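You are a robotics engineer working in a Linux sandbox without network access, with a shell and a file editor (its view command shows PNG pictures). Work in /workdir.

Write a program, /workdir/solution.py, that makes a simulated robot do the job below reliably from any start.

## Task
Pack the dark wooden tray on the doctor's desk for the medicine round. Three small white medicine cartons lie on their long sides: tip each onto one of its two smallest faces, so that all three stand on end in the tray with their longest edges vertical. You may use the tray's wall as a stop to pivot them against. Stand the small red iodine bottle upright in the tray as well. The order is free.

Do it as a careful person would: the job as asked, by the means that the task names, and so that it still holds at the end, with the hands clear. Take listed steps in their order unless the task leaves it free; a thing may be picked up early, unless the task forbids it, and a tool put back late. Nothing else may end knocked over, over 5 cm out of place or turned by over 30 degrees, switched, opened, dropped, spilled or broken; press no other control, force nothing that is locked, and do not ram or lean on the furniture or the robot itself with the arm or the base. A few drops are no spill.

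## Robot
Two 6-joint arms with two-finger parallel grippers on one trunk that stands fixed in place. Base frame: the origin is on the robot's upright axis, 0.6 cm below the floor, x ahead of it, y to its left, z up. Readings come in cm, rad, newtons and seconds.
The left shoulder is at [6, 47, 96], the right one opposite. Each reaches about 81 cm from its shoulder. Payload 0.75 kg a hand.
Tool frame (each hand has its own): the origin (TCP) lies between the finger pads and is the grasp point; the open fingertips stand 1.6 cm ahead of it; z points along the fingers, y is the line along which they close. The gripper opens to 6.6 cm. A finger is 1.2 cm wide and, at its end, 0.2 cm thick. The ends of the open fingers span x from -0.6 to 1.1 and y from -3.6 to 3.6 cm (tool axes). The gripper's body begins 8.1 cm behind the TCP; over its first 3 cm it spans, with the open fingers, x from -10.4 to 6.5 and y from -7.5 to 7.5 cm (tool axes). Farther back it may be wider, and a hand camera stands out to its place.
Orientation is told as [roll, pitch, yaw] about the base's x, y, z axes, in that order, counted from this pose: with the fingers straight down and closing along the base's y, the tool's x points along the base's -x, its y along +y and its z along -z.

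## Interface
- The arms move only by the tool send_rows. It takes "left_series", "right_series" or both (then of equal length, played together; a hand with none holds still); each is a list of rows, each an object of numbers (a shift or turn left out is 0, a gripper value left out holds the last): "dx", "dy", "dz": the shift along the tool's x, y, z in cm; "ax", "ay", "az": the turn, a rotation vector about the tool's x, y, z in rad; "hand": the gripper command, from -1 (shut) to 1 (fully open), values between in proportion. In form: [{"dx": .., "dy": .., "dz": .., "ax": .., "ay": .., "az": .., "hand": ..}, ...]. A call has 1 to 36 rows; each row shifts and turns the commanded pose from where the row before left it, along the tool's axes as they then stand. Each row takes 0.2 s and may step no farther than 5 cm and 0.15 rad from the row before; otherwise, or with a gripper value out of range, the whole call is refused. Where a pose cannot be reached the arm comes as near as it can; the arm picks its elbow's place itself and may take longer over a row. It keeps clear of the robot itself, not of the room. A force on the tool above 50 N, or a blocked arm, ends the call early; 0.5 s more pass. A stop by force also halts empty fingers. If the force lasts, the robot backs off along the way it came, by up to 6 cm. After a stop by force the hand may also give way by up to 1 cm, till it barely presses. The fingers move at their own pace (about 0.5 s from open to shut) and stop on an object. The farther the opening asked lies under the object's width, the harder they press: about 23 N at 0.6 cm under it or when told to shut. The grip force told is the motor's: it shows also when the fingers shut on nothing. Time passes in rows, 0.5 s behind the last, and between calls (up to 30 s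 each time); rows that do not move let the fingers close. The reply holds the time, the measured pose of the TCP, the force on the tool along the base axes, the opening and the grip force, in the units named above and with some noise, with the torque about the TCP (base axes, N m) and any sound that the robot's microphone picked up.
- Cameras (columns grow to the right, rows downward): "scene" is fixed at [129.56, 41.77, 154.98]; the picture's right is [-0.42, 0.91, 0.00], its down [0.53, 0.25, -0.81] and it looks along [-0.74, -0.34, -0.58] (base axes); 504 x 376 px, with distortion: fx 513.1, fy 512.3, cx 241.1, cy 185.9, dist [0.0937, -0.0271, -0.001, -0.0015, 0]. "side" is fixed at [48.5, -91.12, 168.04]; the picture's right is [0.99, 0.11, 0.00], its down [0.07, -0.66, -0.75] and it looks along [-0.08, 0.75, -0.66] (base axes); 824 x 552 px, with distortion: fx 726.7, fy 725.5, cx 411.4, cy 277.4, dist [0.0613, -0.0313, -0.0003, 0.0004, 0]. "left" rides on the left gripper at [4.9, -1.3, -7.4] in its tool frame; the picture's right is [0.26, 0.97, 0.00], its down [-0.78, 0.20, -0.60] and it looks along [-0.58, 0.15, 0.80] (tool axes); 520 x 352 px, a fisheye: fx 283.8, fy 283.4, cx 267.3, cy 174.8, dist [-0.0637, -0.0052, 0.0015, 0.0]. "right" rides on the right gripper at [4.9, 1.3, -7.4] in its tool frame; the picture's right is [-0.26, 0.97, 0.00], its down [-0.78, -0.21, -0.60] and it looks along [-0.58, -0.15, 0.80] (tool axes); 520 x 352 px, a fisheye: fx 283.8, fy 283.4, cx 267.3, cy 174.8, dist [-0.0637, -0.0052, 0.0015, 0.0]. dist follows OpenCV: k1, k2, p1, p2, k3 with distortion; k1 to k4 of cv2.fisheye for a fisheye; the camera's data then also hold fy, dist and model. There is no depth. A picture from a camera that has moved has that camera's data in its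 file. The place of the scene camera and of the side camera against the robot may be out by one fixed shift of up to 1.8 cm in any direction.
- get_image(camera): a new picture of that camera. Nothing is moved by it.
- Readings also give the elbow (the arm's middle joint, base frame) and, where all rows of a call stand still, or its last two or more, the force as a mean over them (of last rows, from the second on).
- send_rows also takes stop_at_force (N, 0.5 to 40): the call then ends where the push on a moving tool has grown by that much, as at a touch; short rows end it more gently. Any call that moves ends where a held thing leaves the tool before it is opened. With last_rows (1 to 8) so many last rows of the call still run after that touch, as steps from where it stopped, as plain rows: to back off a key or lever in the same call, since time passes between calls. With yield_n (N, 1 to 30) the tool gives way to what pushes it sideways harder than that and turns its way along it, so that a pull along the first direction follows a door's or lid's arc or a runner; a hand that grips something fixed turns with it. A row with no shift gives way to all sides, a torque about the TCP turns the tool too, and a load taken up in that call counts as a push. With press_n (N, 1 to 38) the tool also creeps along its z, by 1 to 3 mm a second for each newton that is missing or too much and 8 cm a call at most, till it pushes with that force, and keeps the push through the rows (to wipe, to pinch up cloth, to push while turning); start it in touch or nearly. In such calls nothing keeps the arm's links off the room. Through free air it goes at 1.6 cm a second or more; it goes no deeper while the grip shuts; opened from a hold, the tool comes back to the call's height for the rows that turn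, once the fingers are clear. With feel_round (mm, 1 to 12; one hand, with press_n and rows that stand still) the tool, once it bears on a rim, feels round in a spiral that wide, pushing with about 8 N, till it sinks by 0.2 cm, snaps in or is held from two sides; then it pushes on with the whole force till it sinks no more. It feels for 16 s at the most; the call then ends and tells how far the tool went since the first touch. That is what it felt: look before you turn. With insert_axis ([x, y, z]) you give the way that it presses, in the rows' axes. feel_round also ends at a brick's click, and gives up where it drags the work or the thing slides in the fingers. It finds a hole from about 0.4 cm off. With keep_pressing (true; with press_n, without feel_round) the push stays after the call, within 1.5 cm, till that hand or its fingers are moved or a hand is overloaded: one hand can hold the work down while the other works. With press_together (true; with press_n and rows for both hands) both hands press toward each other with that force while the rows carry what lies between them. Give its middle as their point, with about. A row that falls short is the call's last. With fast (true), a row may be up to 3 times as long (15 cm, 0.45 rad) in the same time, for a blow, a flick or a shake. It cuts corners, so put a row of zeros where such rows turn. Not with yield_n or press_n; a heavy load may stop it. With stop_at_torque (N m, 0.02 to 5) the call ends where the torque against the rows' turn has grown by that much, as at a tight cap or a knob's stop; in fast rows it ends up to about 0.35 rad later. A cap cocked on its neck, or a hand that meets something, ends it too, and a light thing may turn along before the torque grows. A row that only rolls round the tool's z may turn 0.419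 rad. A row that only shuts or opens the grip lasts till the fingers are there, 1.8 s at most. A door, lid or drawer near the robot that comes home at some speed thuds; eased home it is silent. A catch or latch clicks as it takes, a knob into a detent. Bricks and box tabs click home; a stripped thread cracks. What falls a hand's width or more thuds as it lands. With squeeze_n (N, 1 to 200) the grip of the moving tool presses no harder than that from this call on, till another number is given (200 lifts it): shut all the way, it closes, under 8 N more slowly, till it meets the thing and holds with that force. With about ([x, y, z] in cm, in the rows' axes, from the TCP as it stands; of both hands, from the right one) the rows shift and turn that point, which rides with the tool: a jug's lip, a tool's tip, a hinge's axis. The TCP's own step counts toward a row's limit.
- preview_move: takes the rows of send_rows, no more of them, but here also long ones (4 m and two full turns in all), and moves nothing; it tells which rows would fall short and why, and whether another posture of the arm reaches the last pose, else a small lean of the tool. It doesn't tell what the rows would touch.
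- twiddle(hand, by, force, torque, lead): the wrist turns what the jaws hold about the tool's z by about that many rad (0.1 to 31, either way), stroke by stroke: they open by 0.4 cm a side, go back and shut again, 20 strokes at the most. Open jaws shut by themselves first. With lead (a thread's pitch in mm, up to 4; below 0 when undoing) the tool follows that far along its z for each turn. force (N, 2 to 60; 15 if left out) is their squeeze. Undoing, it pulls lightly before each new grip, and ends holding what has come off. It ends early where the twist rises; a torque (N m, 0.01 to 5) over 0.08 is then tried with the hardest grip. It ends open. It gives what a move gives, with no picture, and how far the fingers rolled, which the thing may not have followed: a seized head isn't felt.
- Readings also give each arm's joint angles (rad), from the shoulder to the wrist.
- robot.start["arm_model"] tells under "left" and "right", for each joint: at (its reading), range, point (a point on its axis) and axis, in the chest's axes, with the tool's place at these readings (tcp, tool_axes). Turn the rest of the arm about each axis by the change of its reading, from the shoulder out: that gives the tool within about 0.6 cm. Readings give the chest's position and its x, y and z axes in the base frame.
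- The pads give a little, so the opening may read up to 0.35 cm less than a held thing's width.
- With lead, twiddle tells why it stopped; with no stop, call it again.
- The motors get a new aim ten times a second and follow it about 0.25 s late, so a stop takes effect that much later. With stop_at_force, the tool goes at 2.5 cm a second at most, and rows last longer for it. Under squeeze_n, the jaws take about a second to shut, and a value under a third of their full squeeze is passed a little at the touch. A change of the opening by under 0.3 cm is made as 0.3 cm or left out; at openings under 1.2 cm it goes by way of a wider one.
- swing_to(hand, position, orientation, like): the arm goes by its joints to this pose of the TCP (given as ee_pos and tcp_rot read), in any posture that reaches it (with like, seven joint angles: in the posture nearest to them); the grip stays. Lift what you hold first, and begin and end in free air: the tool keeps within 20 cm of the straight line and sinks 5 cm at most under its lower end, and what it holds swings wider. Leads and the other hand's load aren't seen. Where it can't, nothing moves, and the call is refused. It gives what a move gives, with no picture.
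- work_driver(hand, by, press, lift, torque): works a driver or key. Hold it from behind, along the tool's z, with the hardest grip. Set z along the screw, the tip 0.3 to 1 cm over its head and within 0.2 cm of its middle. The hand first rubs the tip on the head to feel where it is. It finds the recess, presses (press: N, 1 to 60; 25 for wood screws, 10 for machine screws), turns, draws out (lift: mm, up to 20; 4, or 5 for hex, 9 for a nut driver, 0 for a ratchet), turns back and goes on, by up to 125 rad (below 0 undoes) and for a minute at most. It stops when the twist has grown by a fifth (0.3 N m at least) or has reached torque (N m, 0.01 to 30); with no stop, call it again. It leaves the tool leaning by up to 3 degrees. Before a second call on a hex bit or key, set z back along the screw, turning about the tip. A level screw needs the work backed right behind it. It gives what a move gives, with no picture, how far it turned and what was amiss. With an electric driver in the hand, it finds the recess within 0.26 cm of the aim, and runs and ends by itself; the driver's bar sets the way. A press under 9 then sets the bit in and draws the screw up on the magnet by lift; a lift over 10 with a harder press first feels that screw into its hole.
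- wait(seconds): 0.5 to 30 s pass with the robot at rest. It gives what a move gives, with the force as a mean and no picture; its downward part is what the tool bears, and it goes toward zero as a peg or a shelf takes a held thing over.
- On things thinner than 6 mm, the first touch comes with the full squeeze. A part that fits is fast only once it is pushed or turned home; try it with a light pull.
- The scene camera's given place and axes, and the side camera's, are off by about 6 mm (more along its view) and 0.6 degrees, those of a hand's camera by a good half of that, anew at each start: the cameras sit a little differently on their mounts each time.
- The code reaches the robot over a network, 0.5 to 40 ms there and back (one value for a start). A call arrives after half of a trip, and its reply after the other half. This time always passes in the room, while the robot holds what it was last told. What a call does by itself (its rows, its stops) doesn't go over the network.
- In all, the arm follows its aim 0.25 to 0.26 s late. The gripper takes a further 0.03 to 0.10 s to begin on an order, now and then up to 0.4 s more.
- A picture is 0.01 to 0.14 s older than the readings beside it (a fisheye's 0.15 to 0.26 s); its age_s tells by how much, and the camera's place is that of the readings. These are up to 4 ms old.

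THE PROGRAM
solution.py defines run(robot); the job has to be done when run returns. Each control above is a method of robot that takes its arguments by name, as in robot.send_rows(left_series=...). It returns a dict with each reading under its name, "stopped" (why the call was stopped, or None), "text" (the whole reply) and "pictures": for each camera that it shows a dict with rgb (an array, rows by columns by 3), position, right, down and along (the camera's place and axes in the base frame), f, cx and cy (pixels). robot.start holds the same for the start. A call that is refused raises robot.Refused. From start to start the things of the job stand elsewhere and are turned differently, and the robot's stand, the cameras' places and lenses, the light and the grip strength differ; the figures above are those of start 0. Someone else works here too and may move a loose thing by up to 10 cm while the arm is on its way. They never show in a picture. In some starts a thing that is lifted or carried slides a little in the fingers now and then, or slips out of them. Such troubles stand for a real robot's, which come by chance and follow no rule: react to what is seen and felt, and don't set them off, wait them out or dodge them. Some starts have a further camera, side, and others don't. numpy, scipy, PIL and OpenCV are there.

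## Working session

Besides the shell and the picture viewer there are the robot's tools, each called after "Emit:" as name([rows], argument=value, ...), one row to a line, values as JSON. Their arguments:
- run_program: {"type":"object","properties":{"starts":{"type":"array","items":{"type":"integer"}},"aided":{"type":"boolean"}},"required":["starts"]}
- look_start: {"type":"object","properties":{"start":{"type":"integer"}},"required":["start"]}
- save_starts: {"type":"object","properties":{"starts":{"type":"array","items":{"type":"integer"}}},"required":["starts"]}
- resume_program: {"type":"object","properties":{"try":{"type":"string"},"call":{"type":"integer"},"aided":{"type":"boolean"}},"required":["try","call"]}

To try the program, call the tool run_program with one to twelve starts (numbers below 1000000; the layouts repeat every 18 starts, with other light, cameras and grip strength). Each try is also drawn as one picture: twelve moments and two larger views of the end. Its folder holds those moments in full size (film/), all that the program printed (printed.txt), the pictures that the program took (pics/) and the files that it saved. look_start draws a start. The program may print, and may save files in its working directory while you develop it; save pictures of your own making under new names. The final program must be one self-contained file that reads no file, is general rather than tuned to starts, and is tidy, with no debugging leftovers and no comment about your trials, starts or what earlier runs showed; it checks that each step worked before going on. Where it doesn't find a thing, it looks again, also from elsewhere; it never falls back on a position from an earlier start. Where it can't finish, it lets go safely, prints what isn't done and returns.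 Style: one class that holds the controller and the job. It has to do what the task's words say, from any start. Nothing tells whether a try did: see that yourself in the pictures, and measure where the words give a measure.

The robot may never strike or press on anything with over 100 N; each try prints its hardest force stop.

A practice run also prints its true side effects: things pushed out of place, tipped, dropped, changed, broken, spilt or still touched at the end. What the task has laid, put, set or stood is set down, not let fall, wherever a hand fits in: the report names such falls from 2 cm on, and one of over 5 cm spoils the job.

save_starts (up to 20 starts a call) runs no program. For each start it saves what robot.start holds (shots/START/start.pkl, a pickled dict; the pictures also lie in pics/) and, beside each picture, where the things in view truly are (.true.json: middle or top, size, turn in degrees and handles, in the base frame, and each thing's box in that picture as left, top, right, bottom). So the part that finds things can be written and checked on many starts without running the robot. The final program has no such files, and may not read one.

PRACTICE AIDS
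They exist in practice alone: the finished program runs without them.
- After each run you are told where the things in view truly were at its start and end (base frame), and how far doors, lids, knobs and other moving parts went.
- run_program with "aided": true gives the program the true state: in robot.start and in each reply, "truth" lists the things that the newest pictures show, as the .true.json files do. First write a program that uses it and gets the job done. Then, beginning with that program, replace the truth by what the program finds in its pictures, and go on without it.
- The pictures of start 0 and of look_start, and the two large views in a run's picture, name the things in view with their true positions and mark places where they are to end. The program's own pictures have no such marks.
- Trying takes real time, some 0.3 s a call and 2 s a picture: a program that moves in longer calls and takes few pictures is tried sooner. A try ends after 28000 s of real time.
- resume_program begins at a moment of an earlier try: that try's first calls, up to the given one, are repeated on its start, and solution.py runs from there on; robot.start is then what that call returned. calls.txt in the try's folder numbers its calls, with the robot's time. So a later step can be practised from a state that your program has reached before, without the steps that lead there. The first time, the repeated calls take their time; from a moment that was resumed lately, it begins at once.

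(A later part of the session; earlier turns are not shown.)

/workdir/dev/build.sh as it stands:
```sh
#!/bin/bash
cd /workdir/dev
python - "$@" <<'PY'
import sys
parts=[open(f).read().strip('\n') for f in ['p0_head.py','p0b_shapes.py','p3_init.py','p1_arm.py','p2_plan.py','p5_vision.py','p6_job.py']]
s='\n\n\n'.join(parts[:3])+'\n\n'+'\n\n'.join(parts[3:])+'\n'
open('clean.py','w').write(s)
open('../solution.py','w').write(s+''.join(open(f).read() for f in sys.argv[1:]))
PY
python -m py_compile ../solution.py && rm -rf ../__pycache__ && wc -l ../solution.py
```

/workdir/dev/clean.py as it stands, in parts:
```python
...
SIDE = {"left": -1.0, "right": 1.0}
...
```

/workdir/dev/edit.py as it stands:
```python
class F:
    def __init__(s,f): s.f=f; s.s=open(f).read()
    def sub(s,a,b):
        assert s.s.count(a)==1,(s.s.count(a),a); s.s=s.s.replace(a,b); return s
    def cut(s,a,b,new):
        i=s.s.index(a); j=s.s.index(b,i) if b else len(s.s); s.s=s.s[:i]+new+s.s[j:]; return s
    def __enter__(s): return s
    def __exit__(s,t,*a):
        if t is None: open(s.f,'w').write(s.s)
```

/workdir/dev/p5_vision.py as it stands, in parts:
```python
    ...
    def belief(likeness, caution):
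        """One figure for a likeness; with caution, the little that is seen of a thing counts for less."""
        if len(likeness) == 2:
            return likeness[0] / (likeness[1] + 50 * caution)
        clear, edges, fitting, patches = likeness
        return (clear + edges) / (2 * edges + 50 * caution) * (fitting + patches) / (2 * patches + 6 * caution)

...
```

```bash
cd /workdir/dev; sed -n 460,900p clean.py
```

```text
                break
        if not done or abs(arm.q - arm.command).max() > 0.15:
            arm.command = arm.q.copy()
            return False
        return True

    def follow(self, arm, path, pace):
        """Run along a joint path at up to pace cm a row, aiming ahead by each joint's friction lag."""
        tools = [self.forward(arm, q) for q in path]
        lengths = [max(np.linalg.norm(b.p - a.p), 22 * np.linalg.norm(turn_between(a.R, b.R)), 14 * abs(qb - qa).max())
                   for a, b, qa, qb in zip(tools, tools[1:], path, path[1:])]
        marks = np.r_[0, np.cumsum(np.array(lengths) + 1e-6)]
        t = np.linspace(0, 1, int(1.3 * marks[-1] / pace) + 3)[1:]
        aims = np.array([np.interp((0.4 * t + 0.6 * t * t * (3 - 2 * t)) * marks[-1], marks, q) for q in path.T]).T
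        rows, turned_at, joints = [], arm.q.copy(), np.arange(6)
        lag, moved = arm.q - arm.command, np.zeros(6, bool)
        for aim in aims:
            going = abs(aim - turned_at) > 0.002
            arm.rising[going] = (aim > turned_at)[going]
            turned_at[going] = aim[going]
            moved |= going
            rows += self.rows_to(arm, aim - np.where(moved, arm.lag[arm.rising, joints], lag))
        done = self.send(arm, rows)
        if done and not arm.touching:
            arm.lag[arm.rising, joints] = np.where(moved, np.clip(arm.q - arm.command, -0.07, 0.07),
                                                   arm.lag[arm.rising, joints])
        return done

    def rows_to(self, arm, command):
        """Rows that take the commanded pose to that of the given joint angles."""
        begin, end = self.forward(arm, arm.command), self.forward(arm, command)
        shift, twist = end.p - begin.p, turn_between(begin.R, end.R)
        count = int(max(np.linalg.norm(shift) / 4.5, np.linalg.norm(twist) / 0.14)) + 1
        steps = [np.array([shift, twist]) @ turn(twist * row / count) @ begin.R / count for row in range(count)]
        arm.command = command
        return [dict(zip(("dx", "dy", "dz", "ax", "ay", "az"), step.ravel().tolist())) for step in steps]

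    def go_straight(self, arm, tool, pace=1.0):
        return self.follow(arm, self.straight(arm, arm.q, self.as_read(arm, tool)), pace)

    def settle(self, arm, tool):
        """Go straight to a pose, making up for friction but not pushing on what is in the way; False if that fails."""
        for pace, near in ((0.8, 0.3), (0.4, 0.3), (0.4, 0.45), (0.4, 0.7)):
            before, lag = self.tool_of(arm).p, arm.lag.copy()
            if np.linalg.norm(before - tool.p) < near:
                break
            if not self.go_straight(arm, tool, pace):
                return False
            if self.tool_of(arm).p[2] > before[2] - 0.08 > tool.p[2] + 0.4:
                arm.lag = lag
                break
        return np.linalg.norm(self.tool_of(arm).p - tool.p) < 0.9

    def travel(self, arm, tool):
        """Go to a pose by a clear route, gently when carrying; False if there is none or the arm is stopped."""
        grip = self.grip if self.grip and self.grip.arm is arm else None
        path = self.route(arm, arm.q, tool, arm.opening, grip)
        return path is not None and self.follow(arm, path, 2.0 if grip else 3.0)

    def set_jaws(self, arm, opening, **options):
        self.send(arm, [{"hand": 2 * opening / FULL_OPENING - 1}] + [{"dx": 0.0}] * 3, **options)

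    # ------------------------------------------------------------------ the scene as solids

    def in_tray(self, point):
        x, y, _ = ((point - self.tray.p) @ self.tray.R).T
        return (abs(x) < TRAY_X) & (abs(y) < TRAY_Y)

    def resting(self, kind, posture, x, y, heading):
        """A thing that rests at a spot, on the desk or on the tray's floor."""
        axes = about_z(heading) @ POSTURE[posture]
        p = np.array([x, y, self.tray.p[2] + abs(axes[2]) @ HALF[kind]])
        p[2] += TRAY_FLOOR * self.in_tray(p)
        return Record(kind=kind, posture=posture, p=p, R=axes, half=HALF[kind], round=kind == "bottle")

    def stands_in_tray(self, thing):
        return thing.posture == "end" and self.in_tray(thing.p)

    def packed(self, thing):
        """Whether a thing stands in the tray, and hasn't merely landed there after a slip."""
        set_down = any(np.linalg.norm(thing.p - spot) < 2.5 for spot in self.set_spots)
        return self.stands_in_tray(thing) and (set_down or thing.kind not in self.slipped)

    def fallen(self, thing):
        return thing.posture != "end" and self.in_tray(thing.p)

    def tray_walls(self):
        x, y, w = TRAY_X, TRAY_Y, TRAY_WALL
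        return [block(self.tray, (-x, -y, TRAY_FOOT), (w - x, y, TRAY_FRONT)),
                block(self.tray, (x - w, -y, TRAY_FOOT), (x, y, TRAY_RIM)),
                block(self.tray, (-x, -y, TRAY_FOOT), (x, w - y, TRAY_RIM)),
                block(self.tray, (-x, y - w, TRAY_FOOT), (x, y, TRAY_RIM))]

    def ledge(self):
        return block(self.tray, (-DESK_FRONT - 2, -30, 0), (-DESK_FRONT + 1.3, 30, DESK_LEDGE))

    def supports(self):
        return [block(self.tray, (-60, -80, -20), (80, 80, 0)), self.ledge(),
                block(self.tray, (-TRAY_X, -TRAY_Y, 0), (TRAY_X, TRAY_Y, TRAY_FLOOR))]

    def all_but(self, thing):
        return [other for other in self.things if other is not thing]

    def loads(self):
        return [self.grip.thing] if self.grip else []

    def fixtures(self, arm):
        """What an arm always has to keep clear of: the tray's walls, the desk's far part and the robot."""
        idle = self.forward(self.other(arm), self.other(arm).home)
        return self.tray_walls() + [block(self.tray, (TRAY_X + 4, -60, 0), (80, 60, 60)),
                                    block(pose(DECK[0], EYE), -DECK[1] - 1.5, DECK[1] + 1.5),
                                    block(idle, (-15, -12, -27), (10, 12, 5))]

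    def hand_parts(self, opening):
        """Surface points, in tool axes, of each convex part of the hand."""
        return self.body + [(finger + [0, opening / 2, 0]) * [1, way, 1] for way in (-1, 1) for finger in self.finger]

    def hand_cloud(self, tools, opening):
        """Points on the hand at these poses, with the room that each needs for the hand's errors."""
        points = np.vstack(self.hand_parts(opening))
        need = 0.3 + 0.07 * np.hypot(points[:, 0], points[:, 2])
        return Record(points=np.array([tool.p + points @ tool.R.T for tool in tools], np.float32), need=need, rooms={})

    @staticmethod
    def load_cloud(kind, places):
        """Points on a thing at these poses."""
        x, y, z = HALF[kind] * ([0.9, 0.9, 1] if kind == "bottle" else 1)
        points = lattice((-x, x, -y, y, -z), (-x, x, -y, y, z), 1.8)
        return Record(points=np.array([place.p + points @ place.R.T for place in places]), need=0.0, rooms={})

    @staticmethod
    def room(cloud, solids):
        """For each pose of a cloud, the room that is left between it and the solids."""
        for solid in solids:
            if id(solid) not in cloud.rooms:
                cloud.rooms[id(solid)] = solid, (distance(cloud.points, solid) - cloud.need).min(axis=1)
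        return np.min([cloud.rooms[id(solid)][1] for solid in solids] + [np.full(len(cloud.points), 99.0)], axis=0)

    # ------------------------------------------------------------------ planning

    @staticmethod
    def merit(room, enough):
        """Zero for enough room, falling ever faster below that, and minus infinity for none."""
        return np.where(room > 0, -np.maximum(1 - room / enough, 0) ** 2, -np.inf)

    def pose_merit(self, arm, tool):
        """Merit of a tool pose by the joints' room on the way down to it, and by earlier setbacks there."""
        low, high = (self.joints_for(arm, raised(tool, height)) - arm.errors[:6] * JOINT_ERROR for height in (0, 7.5))
        if abs(high - low).max() > 1.2:
            return -np.inf
        setbacks = sum(np.linalg.norm(tool.p - other.p) < 2 and abs(tool.R - other.R).max() < 0.3
                       for other in self.setbacks)
        return self.merit(min(self.joint_room(low), self.joint_room(high)), 0.25) - setbacks

    @staticmethod
    def grip_shapes(thing, arm):
        """Ways to put the jaws round a thing: (heading, lean, width, offset of the TCP from its middle, merit)."""
        if thing.posture == "end" and thing.round:
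            outward = math.atan2(*(thing.p - arm.shoulder)[1::-1])
            return [(outward + swing, lean, 4.0, height * UP, merit) for height, merit in ((-1.2, 0), (0.0, -2))
                    for swing in np.radians([0, -25, 25, -50, 50, -80, 80]) for lean in np.radians([10, 22, 35, 50])]
        if thing.posture == "end":
            return [(math.atan2(*(way * thing.R[1::-1, 1])), lean, 3.0, 2.0 * UP, 0)
                    for way in (-1, 1) for lean in np.radians([-22, 0, 22, 35, 50])]
        if thing.round:
            width, holds = 4.0, [(0.5, 0.3, 0), (-1.0, 0.3, -0.5), (0.0, 0.9, -0.5)]
        else:
            width, top = (3.0, 2.5) if thing.posture == "side" else (5.0, 1.5)
            deep = max(top - 1.4, 0.5)
            holds = [(0.6, deep, 0), (1.9, deep, -0.4), (1.9, top - 0.3, -1.3), (0.0, top - 0.3, -1),
                     (3.0, top - 0.8, -1.3), (-2.5, top - 0.8, -1.3)]
        return [(math.atan2(end[1], end[0]), lean, width,
                 (thing.R[:, 2] if thing.round else end) * along + above * UP, merit)
                for end in (thing.R[:, 2], -thing.R[:, 2]) for along, above, merit in holds
                for lean in np.radians([-44, -36, -28, -20, 0, 20])]

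    def grips(self, thing):
        """The ways in which a hand can take a thing, were there no other loose things."""
        found = []
        for arm in self.arms.values():
            fixtures = self.fixtures(arm)
            for heading, lean, width, offset, merit in self.grip_shapes(thing, arm):
                tool = pose(thing.p + offset, tool_axes(heading, lean))
                merit += self.pose_merit(arm, tool)
                if np.isinf(merit) or self.room(self.hand_cloud([tool], width + 1.6), self.supports())[0] < -0.4:
                    continue
                way_in = [tool, raised(tool, 3), backed_off(tool, 3), backed_off(tool, HOVER["pick"])]
                for opening in {min(width + gap, FULL_OPENING) for gap in (1.3, 1.9, 2.6, 3.6)}:
                    cloud = self.hand_cloud(way_in, opening)
                    found.append(Record(arm=arm, thing=thing, tool=tool, width=width, opening=opening, cloud=cloud,
                                        room=self.room(cloud, fixtures).min(), merit=merit,
                                        held=chain(inverse(tool), thing)))
        return found

    def grip_merit(self, grip, others, give):
        """Merit of a grip among loose things, which the hand's margin may overlap by give."""
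        room = min(grip.room, self.room(grip.cloud, others).min()) + give
        return grip.merit + 3 * self.merit(min(room, (grip.opening - grip.width) / 2 - 0.3), 1.4)

    @staticmethod
    def lean_for(grip, upright):
        """The hand's lean at which what it holds is upright, or else lies level."""
        x, _, z = FINGERS_DOWN @ grip.held.R[:, 2]
        lean = math.atan2(x, z) + (0 if upright else math.pi / 2)
        return lean if upright and grip.thing.round else (lean + 1.3) % math.pi - 1.3

    def set_down(self, grip, upright, x, y, heading):
        """The tool's pose, and the thing, when what a grip holds is lowered onto a spot."""
        axes = tool_axes(heading, self.lean_for(grip, upright))
        thing = Record(**{**vars(grip.thing), "R": axes @ grip.held.R, "p": np.array([x, y, self.tray.p[2]])})
        thing.posture = "end" if upright else "flat" if grip.width > 4.5 else "side"
        depth = thing.half[2 if upright else 0] if thing.round else abs(thing.R[2]) @ thing.half
        thing.p[2] += TRAY_FLOOR * self.in_tray(thing.p) + depth
        return Record(tool=pose(thing.p - axes @ grip.held.p, axes), thing=thing, upright=upright, spot=(x, y, heading))

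    def places(self, grip, upright):
        """The ways to stand in the tray, or lay down anywhere, what a grip holds, were there no other loose things."""
        arm, found = grip.arm, []
        if not -0.8 < self.lean_for(grip, upright) < 1.35:
            return None
        spots = [self.tray.p + self.tray.R @ [across, along, 0]
                 for across in (5.5, 2.0, -1.5, -5.0) for along in np.linspace(-10.5, 10.5, 7)]
        spots += [] if upright else self.desk_spots
        for spot, swing in itertools.product(spots, np.radians(range(-60, 61, 15))):
            place = self.set_down(grip, upright, *spot[:2], math.atan2(*(spot - arm.shoulder)[1::-1]) + swing)
            place.merit = self.pose_merit(arm, place.tool) - 0.1 * abs(swing)
            place.merit += 0.02 * (spot - self.tray.p) @ self.tray.R[:, 0] * (1 if upright else -1)
            if np.isfinite(place.merit):
                found.append(place)
        if not found:
            return None
        return Record(options=found, solids=self.fixtures(arm) + [self.ledge()], supports=self.supports(),
                      hand=self.hand_cloud([place.tool for place in found], min(grip.width + 3.0, FULL_OPENING)),
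                      load=self.load_cloud(grip.thing.kind, [place.thing for place in found]),
                      hand_lift=0.0 if upright else 2.0)

    def best_places(self, places, others, count):
        """The best few of these places, each at another spot, among the given loose things: (merit, place)."""
        if places is None:
            return []
        rooms = np.minimum(self.room(places.hand, places.solids + others),
                           self.room(places.hand, places.supports) + places.hand_lift)
        merits = (np.array([place.merit for place in places.options]) + 3 * self.merit(rooms, 2.0)
                  + 2 * self.merit(self.room(places.load, places.solids) - 1.0, 1.5)
                  + 2 * self.merit(self.room(places.load, others) - 1.0, 3.5)
                  + 6 * self.merit(self.room(places.load, list(filter(self.fallen, others))), 10.0))
        best = {}
        for index in np.argsort(-merits):
            if np.isfinite(merits[index]) and len(best) < count:
                best.setdefault(places.options[index].spot[:2], (merits[index], places.options[index]))
        return list(best.values())

    def route(self, arm, start, goal, opening, grip):
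        """The lowest clear joint path from joints start up, across and down to a tool pose, or None."""
        begin, goal = self.forward(arm, start), self.as_read(arm, goal)
        solids = self.fixtures(arm) + self.supports() + self.all_but(grip and grip.thing)
        for enough, rise in itertools.product((2.5, 1.5, 0.3), (0, 2, 4, 6, 9, 12, 16, 20)):
            level = min(begin.p[2], goal.p[2]) + rise
            up = self.straight(arm, start, raised(begin, max(level - begin.p[2], 0)))
            down = self.straight(arm, self.joints_for(arm, goal), raised(goal, max(level - goal.p[2], 0)))[::-1]
            across = self.sweep(arm, up[-1], down[0])
            path = np.vstack([up, across[1:], down[1:]])
            if min(self.joint_room(q) for q in path) < min(self.joint_room(start), 0) - 0.1:
                continue
            tools = [self.tool_of(arm, q) for q in across]
            rooms = self.room(self.hand_cloud(tools, opening), solids)
            if grip:
                loads = self.load_cloud(grip.thing.kind, [chain(tool, grip.held) for tool in tools])
                rooms = np.minimum(rooms, self.room(loads, solids) - 0.5)
            if rooms.min() >= enough:
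                return path
        return None

    def can_travel(self, grip, place):
        """Whether there is a way to a grip and from there to a place."""
        arm, start = grip.arm, grip.arm.q
        if grip is not self.grip:
            if self.route(arm, start, backed_off(grip.tool, HOVER["pick"]), grip.opening, None) is None:
                return False
            start = self.joints_for(arm, self.as_read(arm, raised(grip.tool, HOVER["pick"])))
        return self.route(arm, start, raised(place.tool, HOVER["place"]), grip.width, grip) is not None

    def best_grips(self, grips, others, give):
        """Of the grips that differ only in their opening or by a half turn, the best: (key, merit, grip)."""
        best = {}
        for grip in grips:
            key = grip.arm.name, grip.width, *np.round([self.lean_for(grip, True), *grip.held.p], 1)
            merit = self.grip_merit(grip, others, give) if grip is not self.grip else 0.0
            if merit > best.get(key, (key, -np.inf))[1]:
                best[key] = key, merit, grip
        return sorted(best.values(), key=lambda option: -option[1])

    def plan_packing(self, firsts, choices, places, give):
        """Beam search over orders, grips and places: the (grip, place) for a first that leads farthest, or None."""
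        beam, ways = [Record(merit=0.0, todo=choices, done=[], first=None)], []
        staying = [thing for thing in self.things if not any(thing is choice.thing for choice in choices)]
        while beam:
            grown = []
            for way in beam:
                for choice in way.todo if way.first else firsts:
                    rest = [other for other in way.todo if other is not choice]
                    others = [other.thing for other in rest] + way.done + staying
                    for key, merit, grip in self.best_grips(choice.tipping, others, give)[:8]:
                        if key not in places:
                            places[key] = self.places(grip, True)
                        grown += [Record(merit=way.merit + merit + more, todo=rest, done=way.done + [place.thing],
                                         first=way.first or (grip, place))
                                  for more, place in self.best_places(places[key], others, 8)]
            beam = self.spread(grown)
            ways = beam + ways
        steps = {id(way.first): way.first for way in ways}
        return next((step for step in steps.values() if self.can_travel(*step)), None)

    @staticmethod
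    def spread(ways):
        """The best ways, but few of those that have the same things left, and one for each set of spots."""
        kept = {}
        for way in sorted(ways, key=lambda way: -way.merit):
            group = kept.setdefault(tuple(id(choice) for choice in way.todo), {})
            if len(group) < 10:
                group.setdefault(frozenset(tuple(thing.p[:2].round()) for thing in way.done), way)
        return sorted((way for group in kept.values() for way in group.values()), key=lambda way: -way.merit)

    def plan_relaying(self, choices, give):
        """A (grip, place) that lays a thing down where there is room to tip it, or None."""
        for choice in choices:
            others = self.all_but(choice.thing)
            for _, _, grip in self.best_grips(choice.grips, others, give)[:6]:
                for _, place in self.best_places(self.places(grip, False), others, 4):
                    if self.best_grips(self.choice(place.thing).tipping, others, -0.3) and self.can_travel(grip, place):
                        return grip, place
        return None

    def choice(self, thing, grips=None):
        """A thing with its grips, and those of them with which it can be stood up."""
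        grips = grips or self.grips(thing)
        return Record(thing=thing, grips=grips,
                      tipping=[grip for grip in grips if -0.4 < self.lean_for(grip, True) < 1.35])

    def plan(self, firsts, choices):
        """A (grip, place) for one of the firsts, or None; tight grips are taken only where there are no others."""
        places = {}
        for give in (0.0, 0.5, 1.0):
            step = self.plan_packing(firsts, choices, places, give) or self.plan_relaying(firsts, give)
            if step:
                return step
        return None

    def plan_clearing(self, fallen, choices):
        """A (grip, place) that moves a packed thing away from one that lies in the tray, or None."""
        pairs = itertools.product([choice.thing.p for choice in fallen], filter(self.packed, self.things))
        for spot, thing in sorted(pairs, key=lambda pair: np.linalg.norm(pair[1].p - pair[0])):
            first, gap = [self.choice(thing)], np.linalg.norm(thing.p - spot)
            step = gap < 14 and self.plan_packing(first, first + choices, {}, 0.5)
            if step and np.linalg.norm(step[1].thing.p - spot) > gap + 3:
                return step
        return None

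    def next_step(self):
        """The (grip, place) to go on with, or None. What is held comes first, then what lies in the tray."""
        choices = [self.choice(thing) for thing in self.things if not self.packed(thing)]
        if self.grip:
            held = [self.choice(self.grip.thing, [self.grip])]
            return self.plan(held, held + choices)
        fallen = [choice for choice in choices if self.fallen(choice.thing)]
        return self.plan(fallen, choices) or self.plan_clearing(fallen, choices) or self.plan(choices, choices)

    # ------------------------------------------------------------------ pictures

    def take_view(self, name, hide_load=False):
        """A picture, with its camera tethered to where that is believed to be."""
        picture = self.robot.get_image(camera=name)["pictures"][name]
        smooth = cv2.GaussianBlur(picture["rgb"].astype(np.float32), (0, 0), 0.7)
        red, green, blue = np.moveaxis(np.log(smooth + 25), -1, 0)
        view = Record(name=name, lens=picture, p=np.array(picture["position"], float),
                      R=np.c_[picture["right"], picture["down"], picture["along"]],
                      colour=np.dstack([(red + green + blue) / 3, 1.5 * (red - green), 2 * (green - blue)]))
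        if name in self.arms:
            arm = self.arms[name]
            tool = tether(self.tool_of(arm), BASE, 0.7, 0.025 if arm.sightings else 0.06)
            view.q, mount = arm.q, chain(inverse(self.forward(arm, arm.q)), view)
            tether(put(view, chain(tool, mount)), tool, 0.05, 0.002)
        elif name in self.mounts:
            tether(put(view, self.mounts[name]), BASE, 0.05, 0.001)
        else:
            tether(view, BASE, 1.0, 0.01)
        view.free = self.free_of_robot(view, hide_load)
        view.both = np.dstack([view.colour, view.free])
        return view

    def free_of_robot(self, view, hide_load):
        """Mask of the pixels that the robot doesn't fill; slim fingers seen from afar don't count."""
        free = np.zeros(view.colour.shape[:2], np.uint8)
        free[3:-3, 3:-3] = 1
        for arm in self.arms.values():
            tool, links = self.tool_of(arm), self.forward(arm, arm.q)
            parts = [tool.p + part @ tool.R.T for part in self.hand_parts(arm.opening)]
            if arm.name == view.name:
                parts = parts[len(self.body):]
            else:
                joints = [arm.shoulder - 15 * UP, arm.shoulder, links.elbow, links.wrist]
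                parts = [(part[:, None] + 0.8 * BALL).reshape(-1, 3) for part in parts[:len(self.body)]]
                parts += [np.vstack([a + 6 * BALL, b + 6 * BALL]) for a, b in zip(joints, joints[1:])]
            if hide_load and self.grip and self.grip.arm is arm:
                load = chain(tool, self.grip.held)
                parts.append(load.p + 1.2 * self.shapes[self.grip.thing.kind].points @ load.R.T)
            for part in parts:
                cv2.fillConvexPoly(free, cv2.convexHull(project(view, part).clip(-3000, 3000).astype(np.int32)), 0)
        return free.astype(np.float32)

    def in_sight(self, view, points, thing=None):
        """Which points on a thing are in the picture, and hidden neither by the robot nor by other things."""
        seen = sample(view.free, project(view, points)) > 0.99
        ways = view.p - points[seen]
        ways /= np.linalg.norm(ways, axis=1, keepdims=True)
        rays = points[seen, None] + np.r_[0.6:12:0.6, 12:32:1.5][:, None] * ways[:, None]
        screens = [(other, 0.3) for other in self.things + self.loads() if other is not thing]
        for solid, margin in screens + [(wall, -0.1) for wall in self.tray_walls()]:
            clear = distance(rays, solid).min(axis=1) > margin
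            seen[seen], rays = clear, rays[clear]
        return seen

    def edges(self, view, thing):
        """Points on the edges of a thing that a camera sees, with their pixels and the normals there."""
        shape = self.shapes[thing.kind]
        points = thing.p + shape.points @ thing.R.T
        facing = (shape.faces @ thing.R.T * (view.p - points)).sum(axis=2) > 0
        shown = np.where(shape.sharp, facing.any(axis=0), facing[0] != facing[1])
        shown[shown] = self.in_sight(view, points[shown], thing)
        points, tangents = points[shown], shape.tangents[shown] @ thing.R.T
        pixels = project(view, points)
        rates = np.stack([project(view, points + 0.01 * axis) - pixels for axis in EYE], -1) / 0.01
        along = np.einsum("nij,nj->ni", rates, tangents)
        length = np.linalg.norm(along, axis=1) + 1e-6
        normals = along[:, ::-1] * [1, -1] / length[:, None]
        scale = view.lens["f"] / np.linalg.norm(view.p - points, axis=1)
        return Record(points=points, pixels=pixels, normals=normals, rates=np.einsum("ni,nij->nj", normals, rates),
                      scale=scale, weights=np.minimum(length / scale, 1))

    @staticmethod
    def edge_offsets(view, edges, reach):
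```

```bash
cd /workdir/dev; sed -n 900,1377p clean.py
```

```text
    def edge_offsets(view, edges, reach):
        """Offsets in pixels from model edges to the likeliest colour steps near them, and the steps' clearness."""
        width = np.hypot(1.2, reach * edges.scale)[:, None]
        offsets = width * np.linspace(-2.5, 2.5, 25)
        gap = np.maximum(0.25 * width, 1.0)
        across, along = edges.normals[:, None], (edges.normals[:, ::-1] * [1, -1] * edges.scale[:, None])[:, None]
        middle = edges.pixels[:, None] + offsets[..., None] * across
        step = np.mean([sample(view.colour, middle + shift * along + gap[..., None] * across)
                        - sample(view.colour, middle + shift * along - gap[..., None] * across)
                        for shift in (-0.4, -0.2, 0, 0.2, 0.4)], axis=0)
        step = np.linalg.norm(step, axis=2) * (sample(view.free, middle) > 0.99)
        before, peak, after = step[:, :-2], step[:, 1:-1], step[:, 2:]
        clearness = (peak >= np.maximum(before, after)) * peak ** 2 / (peak ** 2 + 0.25 ** 2)
        likely = clearness * np.exp(-0.5 * (offsets[:, 1:-1] / width) ** 2)
        best = np.arange(len(peak)), likely.argmax(axis=1)
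        nudge = (after - before)[best] / np.maximum(2 * (2 * peak - before - after)[best], 1e-6)
        return offsets[:, 1:-1][best] + nudge.clip(-0.5, 0.5) * width[:, 0] * 5 / 24, likely[best]

    def fit(self, views, things, reaches):
        """Adjust things, cameras and what they are tethered to, so that model edges meet the pictures' edges."""
        bodies = list(views) + list(things)
        for body in bodies:
            if hasattr(body.anchor, "anchor") and not any(body.anchor is other for other in bodies):
                bodies.append(body.anchor)
        columns = {id(body): slice(6 * i, 6 * i + 6) for i, body in enumerate(bodies)}

        def equations(points, rates, body, other):
            rows = np.zeros((len(points), 6 * len(bodies)))
            for sign, member in ((1, body), (-1, other)):
                if id(member) in columns:
                    by_turn = rates[:, 3:] + np.cross(points - member.p, rates[:, :3])
                    rows[:, columns[id(member)]] = sign * np.c_[rates[:, :3], by_turn]
            return rows

        for reach in reaches:
            rows, misses = [], []
            for body in bodies:
                axes, expected = body.anchor.R.T, chain(body.anchor, body.expected)
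                rates = np.kron(np.eye(2), axes) / body.slack[:, None]
                rows.append(equations(np.tile(body.p, (6, 1)), rates, body, body.anchor))
                misses.append(rates @ np.r_[expected.p - body.p, turn_between(body.R, expected.R)])
            for view, thing in itertools.product(views, things):
                edges = self.edges(view, thing)
                if len(edges.points):
                    offsets, clearness = self.edge_offsets(view, edges, reach)
                    weights = np.sqrt(clearness * edges.weights) / np.hypot(2.0, 0.15 * edges.scale)
                    rates = np.c_[edges.rates, 0 * edges.rates] * weights[:, None]
                    rows.append(equations(edges.points, rates, thing, view))
                    misses.append(offsets * weights)
            rows = np.vstack(rows)
            steps = np.linalg.solve(rows.T @ rows, rows.T @ np.concatenate(misses))
            for body in bodies:
                step = steps[columns[id(body)]]
                body.p, body.R = body.p + step[:3], turn(step[3:]) @ body.R

    # ------------------------------------------------------------------ searching

    def paint(self, view):
        """Mark how pale, and how red, each pixel is when compared with the desk as this camera last saw it."""
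        spots = [(x, y, 0) for x in range(-24, 10) for y in range(-22, 23) if x < -14 or abs(y) > 18]
        spots = self.tray.p + spots @ self.tray.R.T
        colours = sample(view.colour, project(view, spots))[self.in_sight(view, spots)]
        if len(colours) > 80:
            self.desk_colours[view.name] = np.median(colours, axis=0)
        desk = self.desk_colours.get(view.name, np.median(view.colour, axis=(0, 1)))
        light, red, yellow = np.moveaxis(view.colour - desk, -1, 0)
        view.marks = np.dstack([np.minimum(ramp(-red - 0.6 * yellow, -0.18, 0.3), ramp(light - 0.6 * red, -1.15, 0.25)),
                                np.minimum(ramp(red, 0.0, 0.5), ramp(light + 0.6 * red, -0.9, -0.1)), view.free])

    def likeness(self, view, kind, centres, axes, margin):
        """For a shape at many poses: the sums and counts of how well a picture bears out its outline and colours."""
        shape, count = self.shapes[kind], len(centres)
        eyes = np.einsum("ni,nij->nj", view.p - centres, axes)
        facing = eyes @ shape.faces.transpose(0, 2, 1) > (shape.faces * shape.points).sum(axis=2)[:, None]
        which, edge = np.nonzero(facing[0] != facing[1])

        def pixels(offsets):
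            points = centres[:, None] + (shape.points + offsets) @ axes.transpose(0, 2, 1)
            return project(view, np.float32(points[which, edge]))

        outside = pixels(margin * shape.bulges)
        inner, outer = sample(view.both, pixels(-margin * shape.bulges)), sample(view.both, outside)
        seen, step = np.minimum(inner[:, 3], outer[:, 3]) > 0.99, (inner - outer)[:, :3]
        if kind == "tray":
            clear = ramp(step[:, 1] - 0.5 * step[:, 0], -0.6, 0.6)
            return np.array([np.bincount(which, seen * clear, count), np.bincount(which, seen, count)])
        ahead, behind = (sample(view.colour, pixels(way * shape.tangents)) for way in (0.45, -0.45))
        across, along = (step ** 2).sum(axis=1), ((ahead - behind) ** 2).sum(axis=1)
        spill = np.maximum(sample(view.marks, outside)[:, 0], 0)
        clear = 2 * across / (across + 1.5 * along + 0.14 ** 2) * (1 - spill) - 1
        marks = sample(view.marks, project(view, centres[:, None] + shape.skin.points @ axes.transpose(0, 2, 1)))
        slant = eyes @ shape.skin.normals.T / np.linalg.norm(eyes, axis=1)[:, None]
        shown = np.maximum(slant - 0.15, 0) * (marks[..., 2] > 0.99)
        fitting = np.where(shape.skin.red, marks[..., 1], marks[..., 0])
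        return np.array([np.bincount(which, seen * clear, count), np.bincount(which, seen, count),
                         (shown * fitting).sum(axis=1), shown.sum(axis=1)])

    def find_tray(self, views):
        """Search the space in front of the robot for the tray's dark outline."""
        steps, headings = np.arange(-24, 24.1, 2.0), np.arange(-5, 6) * 0.1
        spots = np.array([(heading, 55 + x, y, DESK_HEIGHT) for heading in headings for x in steps for y in steps])
        axes, total = np.array([about_z(heading) for heading in spots[:, 0]]), 0
        for view in views:
            likeness = sum(self.likeness(view, "tray", spots[:, 1:], axes, margin) for margin in (1.0, 3.0))
            blur = 2.5 if view.name in SIDE else 0.8
            total += np.log(gaussian_filter(np.exp(20 * self.belief(likeness, 1.2)).reshape(len(headings), len(steps), -1),
                                            (0.4 * blur, blur, blur)))
        self.tray = Record(kind="tray", p=spots[total.argmax(), 1:], R=axes[total.argmax()])

    def aim(self, view, spread):
        """Turn a camera, by up to a few times spread, till it has all that is known where its picture shows it."""
        ways, distant = np.c_[0 * EYE, view.R.T], np.linalg.norm(self.tray.p - view.p)

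        def score(twists, margin):
            total = -0.01 * (twists ** 2).sum(axis=1) / spread ** 2
            for body, widest in [(self.tray, 9.0)] + [(thing, 1.0) for thing in self.things]:
                seen_at = counter_moved(body, view.p, twists @ ways)
                total += self.belief(self.likeness(view, body.kind, *seen_at, min(margin * distant, widest)), 0.6)
            return total

        best = search(score, np.zeros(3), [1, 1, 0.5], ((spread, 0.06), (0.035, 0.03), (0.015, 0.016)))
        make_move([view], view.p, best @ ways)

    def register(self, views):
        """Find the tray, and with it where the cameras truly were."""
        self.things = []
        self.find_tray(views)
        tether(self.tray, BASE, [99, 99, 2], [1e-4, 1e-4, 9])
        hand_views = [view for view in views if view.name in self.arms]
        for view in hand_views:
            self.aim(view, 2 * view.anchor.slack[3])
        self.fit(hand_views, [self.tray], [1.5, 1, 1, 0.7, 0.5])
        for view in views:
            if view.name not in self.mounts:
                self.aim(view, 0.03)
        self.fit(views, [self.tray], [1, 0.7, 0.5, 0.3, 0.2, 0.2])
        for view in views:
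            self.paint(view)

    def rate(self, views, kind, posture, spots, margin):
        """How well the pictures show a resting thing at each spot (x, y, heading), from 0 to 1."""
        axes = Rotation.from_rotvec(spots[:, 2:] * UP).as_matrix() @ POSTURE[posture]
        centres = np.c_[spots[:, :2], np.full(len(spots), self.tray.p[2] + abs(POSTURE[posture][2]) @ HALF[kind])]
        centres[:, 2] += TRAY_FLOOR * self.in_tray(centres)
        x, y, _ = ((centres - self.tray.p) @ self.tray.R).T
        likely = np.where((-DESK_FRONT < x) & (x < TRAY_X) & (abs(y) < DESK_SIDE), 1.0, 0.65)
        return likely * self.belief(sum(self.likeness(view, kind, centres, axes, margin) for view in views), 1.0)

    @staticmethod
    def belief(likeness, caution):
        """One figure for a likeness; with caution, the little that is seen of a thing counts for less."""
        if len(likeness) == 2:
            return likeness[0] / (likeness[1] + 50 * caution)
        clear, edges, fitting, patches = likeness
        return (clear + edges) / (2 * edges + 50 * caution) * (fitting + patches) / (2 * patches + 6 * caution)

    def shortlists(self, views, area, fineness, sorts):
        """For each kind and posture, the likeliest spots among these points, each at several headings."""
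        lists = {}
        for kind, posture in sorts:
            count, arc = SEARCHES[kind, posture]
            spots = np.array([(x, y, heading) for x, y, _ in area
                              for heading in np.linspace(0, arc, 1 + (count - 1) * fineness, endpoint=False)])
            order = np.argsort(-self.rate(views, kind, posture, spots, 0.8))
            lists[kind, posture] = spots[order[:len(spots) // 20 + 8]]
        return lists

    def best_thing(self, views, shortlists, kinds):
        """The thing of one of these kinds that the pictures show most plainly, near the listed spots."""
        found = []
        for (kind, posture), spots in shortlists.items():
            if kind in kinds:
                score = functools.partial(self.rate, views, kind, posture)
                starts = spots[np.argsort(-score(spots, 0.8))[:8]]
                spot = search(score, starts, [1, 1, 0.25], ((0.7, 0.6), (0.3, 0.45)), 160)
                found.append(self.resting(kind, posture, *spot))
                found[-1].belief = score(spot[None], 0.45)[0]
        return max(found, key=lambda thing: thing.belief)

    def without(self, views, things):
        """The pictures with these things blanked out."""
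        copies = [Record(**{**vars(view), "both": view.both.copy(), "marks": view.marks.copy()}) for view in views]
        for view, thing in itertools.product(copies, things):
            hull = cv2.convexHull(np.int32(project(view, thing.p + 1.08 * self.shapes[thing.kind].points @ thing.R.T)))
            blank = cv2.fillConvexPoly(np.zeros_like(view.free), hull, 1) > 0
            view.both[blank] = view.marks[blank] = 0
        return copies

    def missing(self):
        """The kinds of the things that are neither found nor in a hand."""
        kinds = list(KINDS)
        for thing in self.things + self.loads():
            kinds.remove(thing.kind)
        return kinds

    def adjust(self, views, reaches):
        """Fit the tray and all resting things to the pictures."""
        for thing in self.things:
            tether(thing, self.tray, [2, 2, 0.1], [0.02, 0.02, 0.5])
        self.fit(views, [self.tray] + self.things, reaches)

    def find_things(self, views):
        """Find the cartons and the bottle, the plainest first; then take a closer look at each."""
        area = [(x, y, 0) for x in np.arange(-35, TRAY_X, 1.5) for y in np.arange(-30, 31, 1.5)]
        shortlists = self.shortlists(views, self.tray.p + area @ self.tray.R.T, 1, SEARCHES)
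        while self.missing():
            self.things.append(self.best_thing(self.without(views, self.things), shortlists, self.missing()))
        for view in views:
            if view.name not in self.mounts:
                self.aim(view, 0.03)
        self.adjust(views, [1, 1, 0.7, 0.5, 0.4, 0.3, 0.2])
        for index, thing in enumerate(self.things):
            clear = self.without(views, self.all_but(thing))
            self.things[index] = self.best_thing(clear, self.shortlists(clear, thing.p + square(3, 1), 2, SEARCHES),
                                                 [thing.kind])
        self.things = [thing for thing in self.things if thing.belief > FOUND]
        self.adjust(views, [0.5, 0.4, 0.3, 0.2, 0.15, 0.1])

    def make_out(self, views):
        """Work out the whole scene from these pictures; False if they don't show the tray."""
        self.register(views)
        self.find_things(views)
        if self.belief_in(views, self.tray, 0.3) < PLAIN:
            self.tray, self.things = None, []
            return False
        for view in views:
            if view.name in self.arms:
                self.note_sighting(self.arms[view.name], view.q, view.anchor)
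            else:
                self.mounts[view.name] = pose(view.p, view.R)
        return True

    # ------------------------------------------------------------------ looking from close by

    def seek_hand(self, views, own, loads):
        """Search round where a hand is believed to be for the pose that the pictures bear out best."""
        tool, spread = own.anchor, np.array([1.0, 0.7, 0.55, 0.03, 0.03, 0.03])

        def score(moves, margin):
            sights = [(own, body.kind, *counter_moved(body, tool.p, moves)) for body in [self.tray] + self.things]
            sights += [(view, load.kind, *moved(load, tool.p, moves))
                       for load in loads for view in views if view is not own]
            likenesses = [self.likeness(*sight, margin) for sight in sights]
            return (sum([1, 0.3, 3, 0][:len(likeness)] @ likeness for likeness in likenesses)
                    - 2 * ((moves / spread) ** 2).sum(axis=1))

        best = search(score, np.zeros(6), spread, ((1.0, 1.0), (0.5, 0.8), (0.3, 0.6), (0.15, 0.45)))
        make_move([tool, own] + loads, tool.p, best)

    def follow_load(self, own):
        """Find how the load has slid in the fingers since the last look, by where its print now lies."""
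        grip, tool = self.grip, own.anchor
        load, shape, last = grip.thing, self.shapes[grip.thing.kind].label, grip.last_view
        was = chain(last.anchor, grip.held)
        eyes, before = (last.p - was.p) @ was.R - shape.points, project(last, was.p + shape.points @ was.R.T)
        shown = (eyes * shape.normals).sum(axis=1) > 0.4 * np.linalg.norm(eyes, axis=1)
        shown &= sample(last.free, before) > 0.99
        ways = np.kron(np.eye(2), tool.R.T) * np.c_[[1, 0.25, 1, 0.06, 0.25, 0.08]]

        def score(slides, blur):
            places, axes = moved(load, tool.p, slides @ ways)
            now = project(own, np.float32(places[:, None] + shape.points[shown] @ axes.transpose(0, 2, 1)))
            old, new = sample(pattern(last, blur), before[shown]), sample(pattern(own, blur), now)
            return (new @ old / np.sqrt(old @ old * (new * new).sum(axis=1) + 1e-6)
                    - 0.03 * np.log(1 + (slides ** 2).sum(axis=1) / 0.3 ** 2))

        put(load, chain(tool, grip.held))
        sinks = np.outer([0, 0, 1.5, 3], np.r_[-tool.R[2] * [1, 0, 1], 0, 0, 0])
        best = search(score, sinks, np.ones(6), ((0.8, 7), (0.4, 5), (0.25, 4), (0.15, 3), (0.07, 2)), 1600)
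        make_move([load], tool.p, best @ ways)
        if load.round and not self.spans(grip):
            load.p = load.p - load.R[:, 2] * max(CAP_HOLD - (tool.p - load.p) @ load.R[:, 2], 0)
        grip.held, grip.last_view = chain(inverse(tool), load), own

    def belief_in(self, views, body, caution):
        """How well the pictures show a body where it is believed to be."""
        likeness = sum(self.likeness(view, body.kind, body.p[None], body.R[None], 0.5) for view in views)
        return self.belief(likeness, caution)[0]

    def doubt(self, views, thing):
        """How much more plainly the pictures show a thing elsewhere than in its place, times how far off that is."""
        views = self.without(views, self.all_but(thing) + self.loads())
        shortlists = self.shortlists(views, thing.p + square(10.5, 1.5), 1, [(thing.kind, thing.posture)])
        rival = self.best_thing(views, shortlists, [thing.kind])
        off = distance(rival.p + self.shapes[thing.kind].points @ rival.R.T, thing).max()
        return (rival.belief - self.belief_in(views, thing, 1.0)) * min(off, 2.5)

    def track(self, arm, target=None):
        """Find anew, by what stands around, where a hand is. False if the things are not where they were."""
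        views = [self.take_view(name) for name in self.cameras]
        own, loads = views[self.cameras.index(arm.name)], self.loads()
        tether(self.tray, BASE, 0.05, 0.002)
        for thing in self.things:
            tether(thing, self.tray, 0.15, 0.02)
        for load in loads:
            self.follow_load(own)
            tether(load, own.anchor, [0.3, 0.2, 0.3], 0.03)
        for view in views:
            self.paint(view)
        self.seek_hand(views, own, loads)
        self.fit(views, [self.tray] + self.things + loads, [0.5, 0.4, 0.3, 0.2, 0.15, 0.1])
        for load in loads:
            self.grip.held = chain(inverse(own.anchor), load)
        if target and self.doubt(views, target) > TARGET_MOVED:
            return False
        if self.wary and (self.belief_in(views, self.tray, 0.3) < IN_PLACE
                          or any(self.doubt(views, thing) > OTHER_MOVED for thing in self.all_but(target))):
            self.wary = False
            return False
        self.note_sighting(arm, own.q, own.anchor)
        return True

    # ------------------------------------------------------------------ the job

    def withdraw(self, arm):
        """Take a hand up and home, and open it if it is empty."""
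        if abs(arm.q - arm.home).max() > 0.1:
            if self.tray:
                self.go_straight(arm, raised(self.tool_of(arm), 3), 1.5)
            if not (self.tray and self.travel(arm, self.tool_of(arm, arm.home))):
                tool = self.tool_of(arm)
                self.go_straight(arm, raised(tool, max(DESK_HEIGHT + 24 - tool.p[2], 0)), 1.5)
                self.follow(arm, self.sweep(arm, arm.q, arm.home), 3.0)
        if arm.opening < FULL_OPENING - 0.3 and not (self.still_held() and self.grip.arm is arm):
            self.set_jaws(arm, FULL_OPENING)

    def look_round(self, lookouts):
        """Pictures from each hand at some of its lookouts and at home, and from the fixed cameras."""
        views = []
        for arm in self.arms.values():
            for q in arm.lookouts[lookouts] + [arm.home]:
                self.follow(arm, self.sweep(arm, arm.q, q), 2.0 if self.grip else 3.5)
                views.append(self.take_view(arm.name, hide_load=True))
        return views + [self.take_view(name, hide_load=True) for name in self.cameras if name not in self.arms]

    def survey(self):
        """Find the tray and the things, from further lookouts if one is missed or unclear."""
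        for arm in self.arms.values():
            self.withdraw(arm)
        for lookouts, enough in ((slice(0, 2), PLAIN), (slice(0, 4), FOUND), (slice(1, 4), FOUND)):
            views = self.look_round(lookouts)
            self.still_held()
            if self.make_out(views) and not self.missing() and all(thing.belief > enough for thing in self.things):
                break
        self.desk_spots = self.desk_spots or [thing.p for thing in self.things if not self.in_tray(thing.p)]

    @staticmethod
    def spans(grip):
        """Whether the shut fingers stand as far apart as the part that they are meant to hold is wide."""
        return abs(grip.arm.opening + 0.15 - grip.width) < 0.6

    def still_held(self):
        """Whether a load is still between the fingers, once these have had time to shut further."""
        if self.grip:
            self.send(self.grip.arm, [{"dx": 0.0}] * 3)
            if self.grip.arm.opening < EMPTY:
                print(f"A {self.grip.thing.kind} slipped out of the fingers.")
                self.slipped.add(self.grip.thing.kind)
                self.grip = None
        return self.grip is not None

    def reach_for(self, grip):
        """Put the open fingers round a thing, looking at it twice on the way; False if that fails."""
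        arm, thing = grip.arm, grip.thing
        self.set_jaws(arm, grip.opening)
        if not self.travel(arm, backed_off(grip.tool, HOVER["pick"])):
            return False
        for heights in ((HOVER["pick"], 2.5), (2.5, 0.0)):
            found = self.track(arm, thing)
            grip.tool = chain(thing, inverse(grip.held))
            if not (found and all(self.settle(arm, backed_off(grip.tool, height)) for height in heights)):
                self.go_straight(arm, backed_off(self.tool_of(arm), 4))
                return False
        return True

    def pick_up(self, grip):
        """Take a thing and lift it; if it slides far in the fingers, put it back. True if it is held in the end."""
        arm, thing = grip.arm, grip.thing
        if not self.reach_for(grip):
            return False
        tool = self.tool_of(arm)
        self.set_jaws(arm, 0.0, squeeze_n=SQUEEZE[thing.kind])
        if not self.spans(grip):
            self.set_jaws(arm, grip.opening)
            self.go_straight(arm, backed_off(tool, HOVER["pick"]))
            return False
        grip.held = taken = squared(chain(inverse(tool), thing), thing)
        grip.last_view, grip.attempts = self.take_view(arm.name), 0
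        self.grip, self.things, self.wary = grip, self.all_but(thing), True
        self.go_straight(arm, raised(tool, HOVER["pick"]))
        if self.still_held():
            self.follow_load(self.take_view(arm.name))
            if not self.spans(grip) or np.linalg.norm(inverse(grip.held).p - inverse(taken).p) > 1.0:
                self.lower(arm, tool, self.tool_of(arm).p[2] - tool.p[2] - 1.2)
                self.release(arm)
        return self.grip is not None

    def lower(self, arm, tool, start):
        """Lower the load from this height over a pose. True once it bears, so that the hand stays behind its aim."""
        self.settle(arm, raised(tool, start))
        arm.touching, borne = True, False
        for height in np.arange(start - 0.6, -3.0, -0.4):
            if self.tool_of(arm).p[2] - tool.p[2] < height:
                continue
            going = arm.opening > EMPTY and self.go_straight(arm, raised(tool, height), 0.4)
            borne = height + 0.7 < self.tool_of(arm).p[2] - tool.p[2]
            if borne or not going:
                break
        arm.touching = False
        return borne and self.tool_of(arm).p[2] - tool.p[2] < start - 0.1

    def release(self, arm):
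        """Open the fingers and take them up and off the load, which has been set down."""
        grip, tool = self.grip, self.tool_of(arm)
        self.set_jaws(arm, min(grip.width + 3.0, FULL_OPENING))
        self.grip, self.wary = None, True
        self.things.append(put(grip.thing, chain(tool, grip.held)))
        self.set_spots.append(grip.thing.p)
        self.go_straight(arm, raised(tool, 5.5))

    def put_down(self):
        """Carry the load to the best place and set it down. Where it has slid, plan anew; at other trouble, stop."""
        grip, arm = self.grip, self.grip.arm
        while step := grip.attempts < 5 and self.tray and self.next_step():
            grip.attempts, place = grip.attempts + 1, step[1]
            arrived = self.travel(arm, raised(place.tool, HOVER["place"]))
            if not self.still_held() or arrived and not self.track(arm):
                return
            exact = self.set_down(grip, place.upright, *place.spot).tool
            if np.linalg.norm(exact.p - place.tool.p) < 1.2 and abs(exact.R - place.tool.R).max() < 0.15:
                if arrived and self.settle(arm, raised(exact, HOVER["place"])) and self.lower(arm, exact, 1.6):
                    self.release(arm)
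                else:
                    self.setbacks.append(place.tool)
                return
        self.put_back()

    def put_back(self):
        """Set the load down where it was taken from."""
        grip, arm = self.grip, self.grip.arm
        if not (self.tray and self.travel(arm, raised(grip.tool, HOVER["pick"]))):
            self.withdraw(arm)
            self.follow(arm, self.sweep(arm, arm.q, self.joints_for(arm, raised(grip.tool, 14))), 2.0)
        self.lower(arm, grip.tool, 4.0)
        self.release(arm)
        self.setbacks.append(grip.tool)

    def undone(self):
        """What the last survey shows to be left of the job."""
        if not self.tray:
            return ["the tray was not found"]
        left = [thing.kind for thing in self.things if not self.stands_in_tray(thing)]
        return ([f"a {kind} was not found" for kind in self.missing()]
                + [f"a {kind} doesn't stand in the tray" for kind in left])

    def pack(self):
        """Look, take one thing a step further, and so on till the pictures show all of them standing in the tray."""
        for rounds_left in range(MOST_ROUNDS, -1, -1):
            self.survey()
            if not self.grip:
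                step = self.tray and rounds_left and self.next_step()
                if not step:
                    break
                if not self.pick_up(step[0]):
                    self.setbacks.append(step[0].tool)
                    continue
            if rounds_left:
                self.put_down()
            else:
                self.put_back()
        for arm in self.arms.values():
            self.withdraw(arm)
        undone = self.undone()
        print("Not done: " + "; ".join(undone) if undone else "All three cartons and the bottle stand in the tray.")


def run(robot):
    TrayPacker(robot).pack()
```

```bash
cd /workdir/dev; python - <<'E'
from edit import F
with F('p5_vision.py') as f:
    f.sub('''            blur = 2.5 if view.name in SIDE else 0.8
            total += np.log(gaussian_filter(np.exp(20 * self.belief(likeness, 1.2)).reshape(len(headings), len(steps), -1),
                                            (0.4 * blur, blur, blur)))
''','''            odds = np.exp(20 * self.belief(likeness, 1.2)).reshape(len(headings), len(steps), -1)
            blur = 2.5 if view.name in SIDE else 0.8
            total += np.log(gaussian_filter(odds, (0.4 * blur, blur, blur)))
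''')
E
./build.sh tap.py; awk 'length>120{print FILENAME": "FNR": "$0}' p*.py; cat tap.py; python -m pyflakes clean.py 2>&1 | head
```

```text
1449 ../solution.py


import pickle, time, traceback
np.set_printoptions(precision=1,suppress=True,linewidth=200,floatmode='fixed')
def loose(tr): return [t for t in tr or [] if 'centre' in t and t['name'][:3] in('med','iod','woo')]
def slim(r):
    r=dict(r); r['truth']=loose(r.get('truth'))
    r['pictures']={k:{**p,'rgb':cv2.imencode('.png',p['rgb'])[1]} for k,p in r.get('pictures',{}).items()}
    return r
class Tap:
    def __init__(s,robot): s.robot=robot; s.start=robot.start; s.Refused=robot.Refused; s.log=[('start',{},slim(robot.start))]; s.seen=[]
    def get_image(s,**k):
        r=s.robot.get_image(**k); s.log.append(('get_image',k,slim(r))); s.seen.append(loose(r.get('truth'))); return r
    def send_rows(s,**k):
        try: r=s.robot.send_rows(**k)
        except s.Refused as e: print('REFUSED',e); s.log.append(('send_rows',k,None)); raise
        s.log.append(('send_rows',k,slim({**r,'pictures':{}}))); s.last=r; return r
class Noted(TrayPacker):
    out=None; loud=True
    def note(s,*a):
        print(f'[{len(s.robot.log)-1}]',*a,file=s.out,flush=True)
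        if s.loud and str(a[0])[:1]=='!': print(*a)
    def true(s,n): return list({tuple(t['centre']):t for x in s.robot.seen[-n:] for t in x}.values())
    def err(s,thing,n):
        tr=s.true(n); T=[t for t in tr if t['name'][0]=='w']
        if T: s.T=pose(np.array(T[0]['centre'])-[0,0,3.2],about_z(math.radians(T[0]['yaw']+90)))
        tr=[t for t in tr if t['name'][0]=='mi'[thing.round]]
        if not tr: return ''
        p=chain(s.T,chain(inverse(s.tray),thing)).p; x=min(tr,key=lambda t:np.linalg.norm(p-t['centre']))
        return f"err {p-x['centre']} tilt {x['tilt']} h {x['foot_top_z'][1]-x['foot_top_z'][0]:.1f} foot {x['foot_top_z'][0]-s.T.p[2]:.1f}"
    def make_out(s,views):
        t0=time.process_time(); ok=super().make_out(views)
        s.note('survey' if ok and not s.missing() else '!survey incomplete',f'{time.process_time()-t0:.0f}s',s.tray and s.tray.p)
        for t in s.things: s.note('    ',t.kind,t.posture,chain(inverse(s.tray),t).p[:2],f'bel {t.belief:.2f}',s.err(t,len(views)))
        return ok
    def next_step(s):
        t0=time.process_time(); st=super().next_step()
        if st:
            g,pl=st; s.note('plan' if pl.upright else '!relay',f'{time.process_time()-t0:.0f}s',g.thing.kind,g.thing.posture,g.arm.name,'held',g.held.p,f'open {g.opening:.1f} endlean {np.degrees(s.lean_for(g,pl.upright)):.0f} m {g.merit:.1f} room {g.room:.1f}',chain(inverse(s.tray),pl.thing).p[:2],f'head {np.degrees(pl.spot[2]):.0f}')
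        return st
    def doubt(s,views,body):
        b=super().doubt(views,body); s.bel.append(f'{b:.2f}'); return b
    def track(s,arm,target=None):
        cameras=s.cameras; s.bel=[]; before=s.tool_of(arm); ok=super().track(arm,target); t=target or s.grip.thing; now=s.tool_of(arm)
        s.note('  track' if ok else '!changed',len(cameras),'by',now.p-before.p,f'{np.degrees(np.linalg.norm(turn_between(before.R,now.R))):.1f}','bel',*s.bel,s.err(t,len(cameras))); return ok
    def follow_load(s,own):
        h=s.grip.held; super().follow_load(own); d=s.grip.held.p-h.p; a=np.degrees(turn_between(h.R,s.grip.held.R))
        s.note('!slid' if np.linalg.norm(d)>0.8 or abs(a[1])>8 else '  slide',d,a)
    def settle(s,arm,tool):
        ok=super().settle(arm,tool); s.note('    settle' if ok else '!unsettled',s.tool_of(arm).p-tool.p,f'{np.degrees(np.linalg.norm(turn_between(tool.R,s.tool_of(arm).R))):.1f}'); return ok
    def travel(s,arm,tool):
        ok=super().travel(arm,tool)
        if not ok: s.note('!travel failed')
        return ok
    def lower(s,arm,tool,h):
        ok=super().lower(arm,tool,h); s.note('  lowered' if ok else '!not borne',s.tool_of(arm).p-tool.p,s.robot.last[arm.name+'_ft_force']); return ok
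    def set_jaws(s,arm,opening,**o):
        super().set_jaws(arm,opening,**o)
        if o: s.note('  shut',arm.opening)
    def pick_up(s,g):
        ok=super().pick_up(g)
        if not ok: s.note('!pick failed',g.arm.opening)
        return ok
    def send(s,arm,rows,**o):
        c=arm.command; ok=super().send(arm,rows,**o)
        if not ok: s.note('!stop',s.robot.last['stopped'],(100*(arm.q-c)).round())
        return ok
def run(robot):
    tap=Tap(robot); Noted.out=open('notes.txt','w')
    try: Noted(tap).pack()
    finally:
        for i in range(0,len(tap.log),120): pickle.dump(tap.log[i:i+120],open(f'log{i//120:02}.pkl','wb'))
python3.13: No module named pyflakes
```

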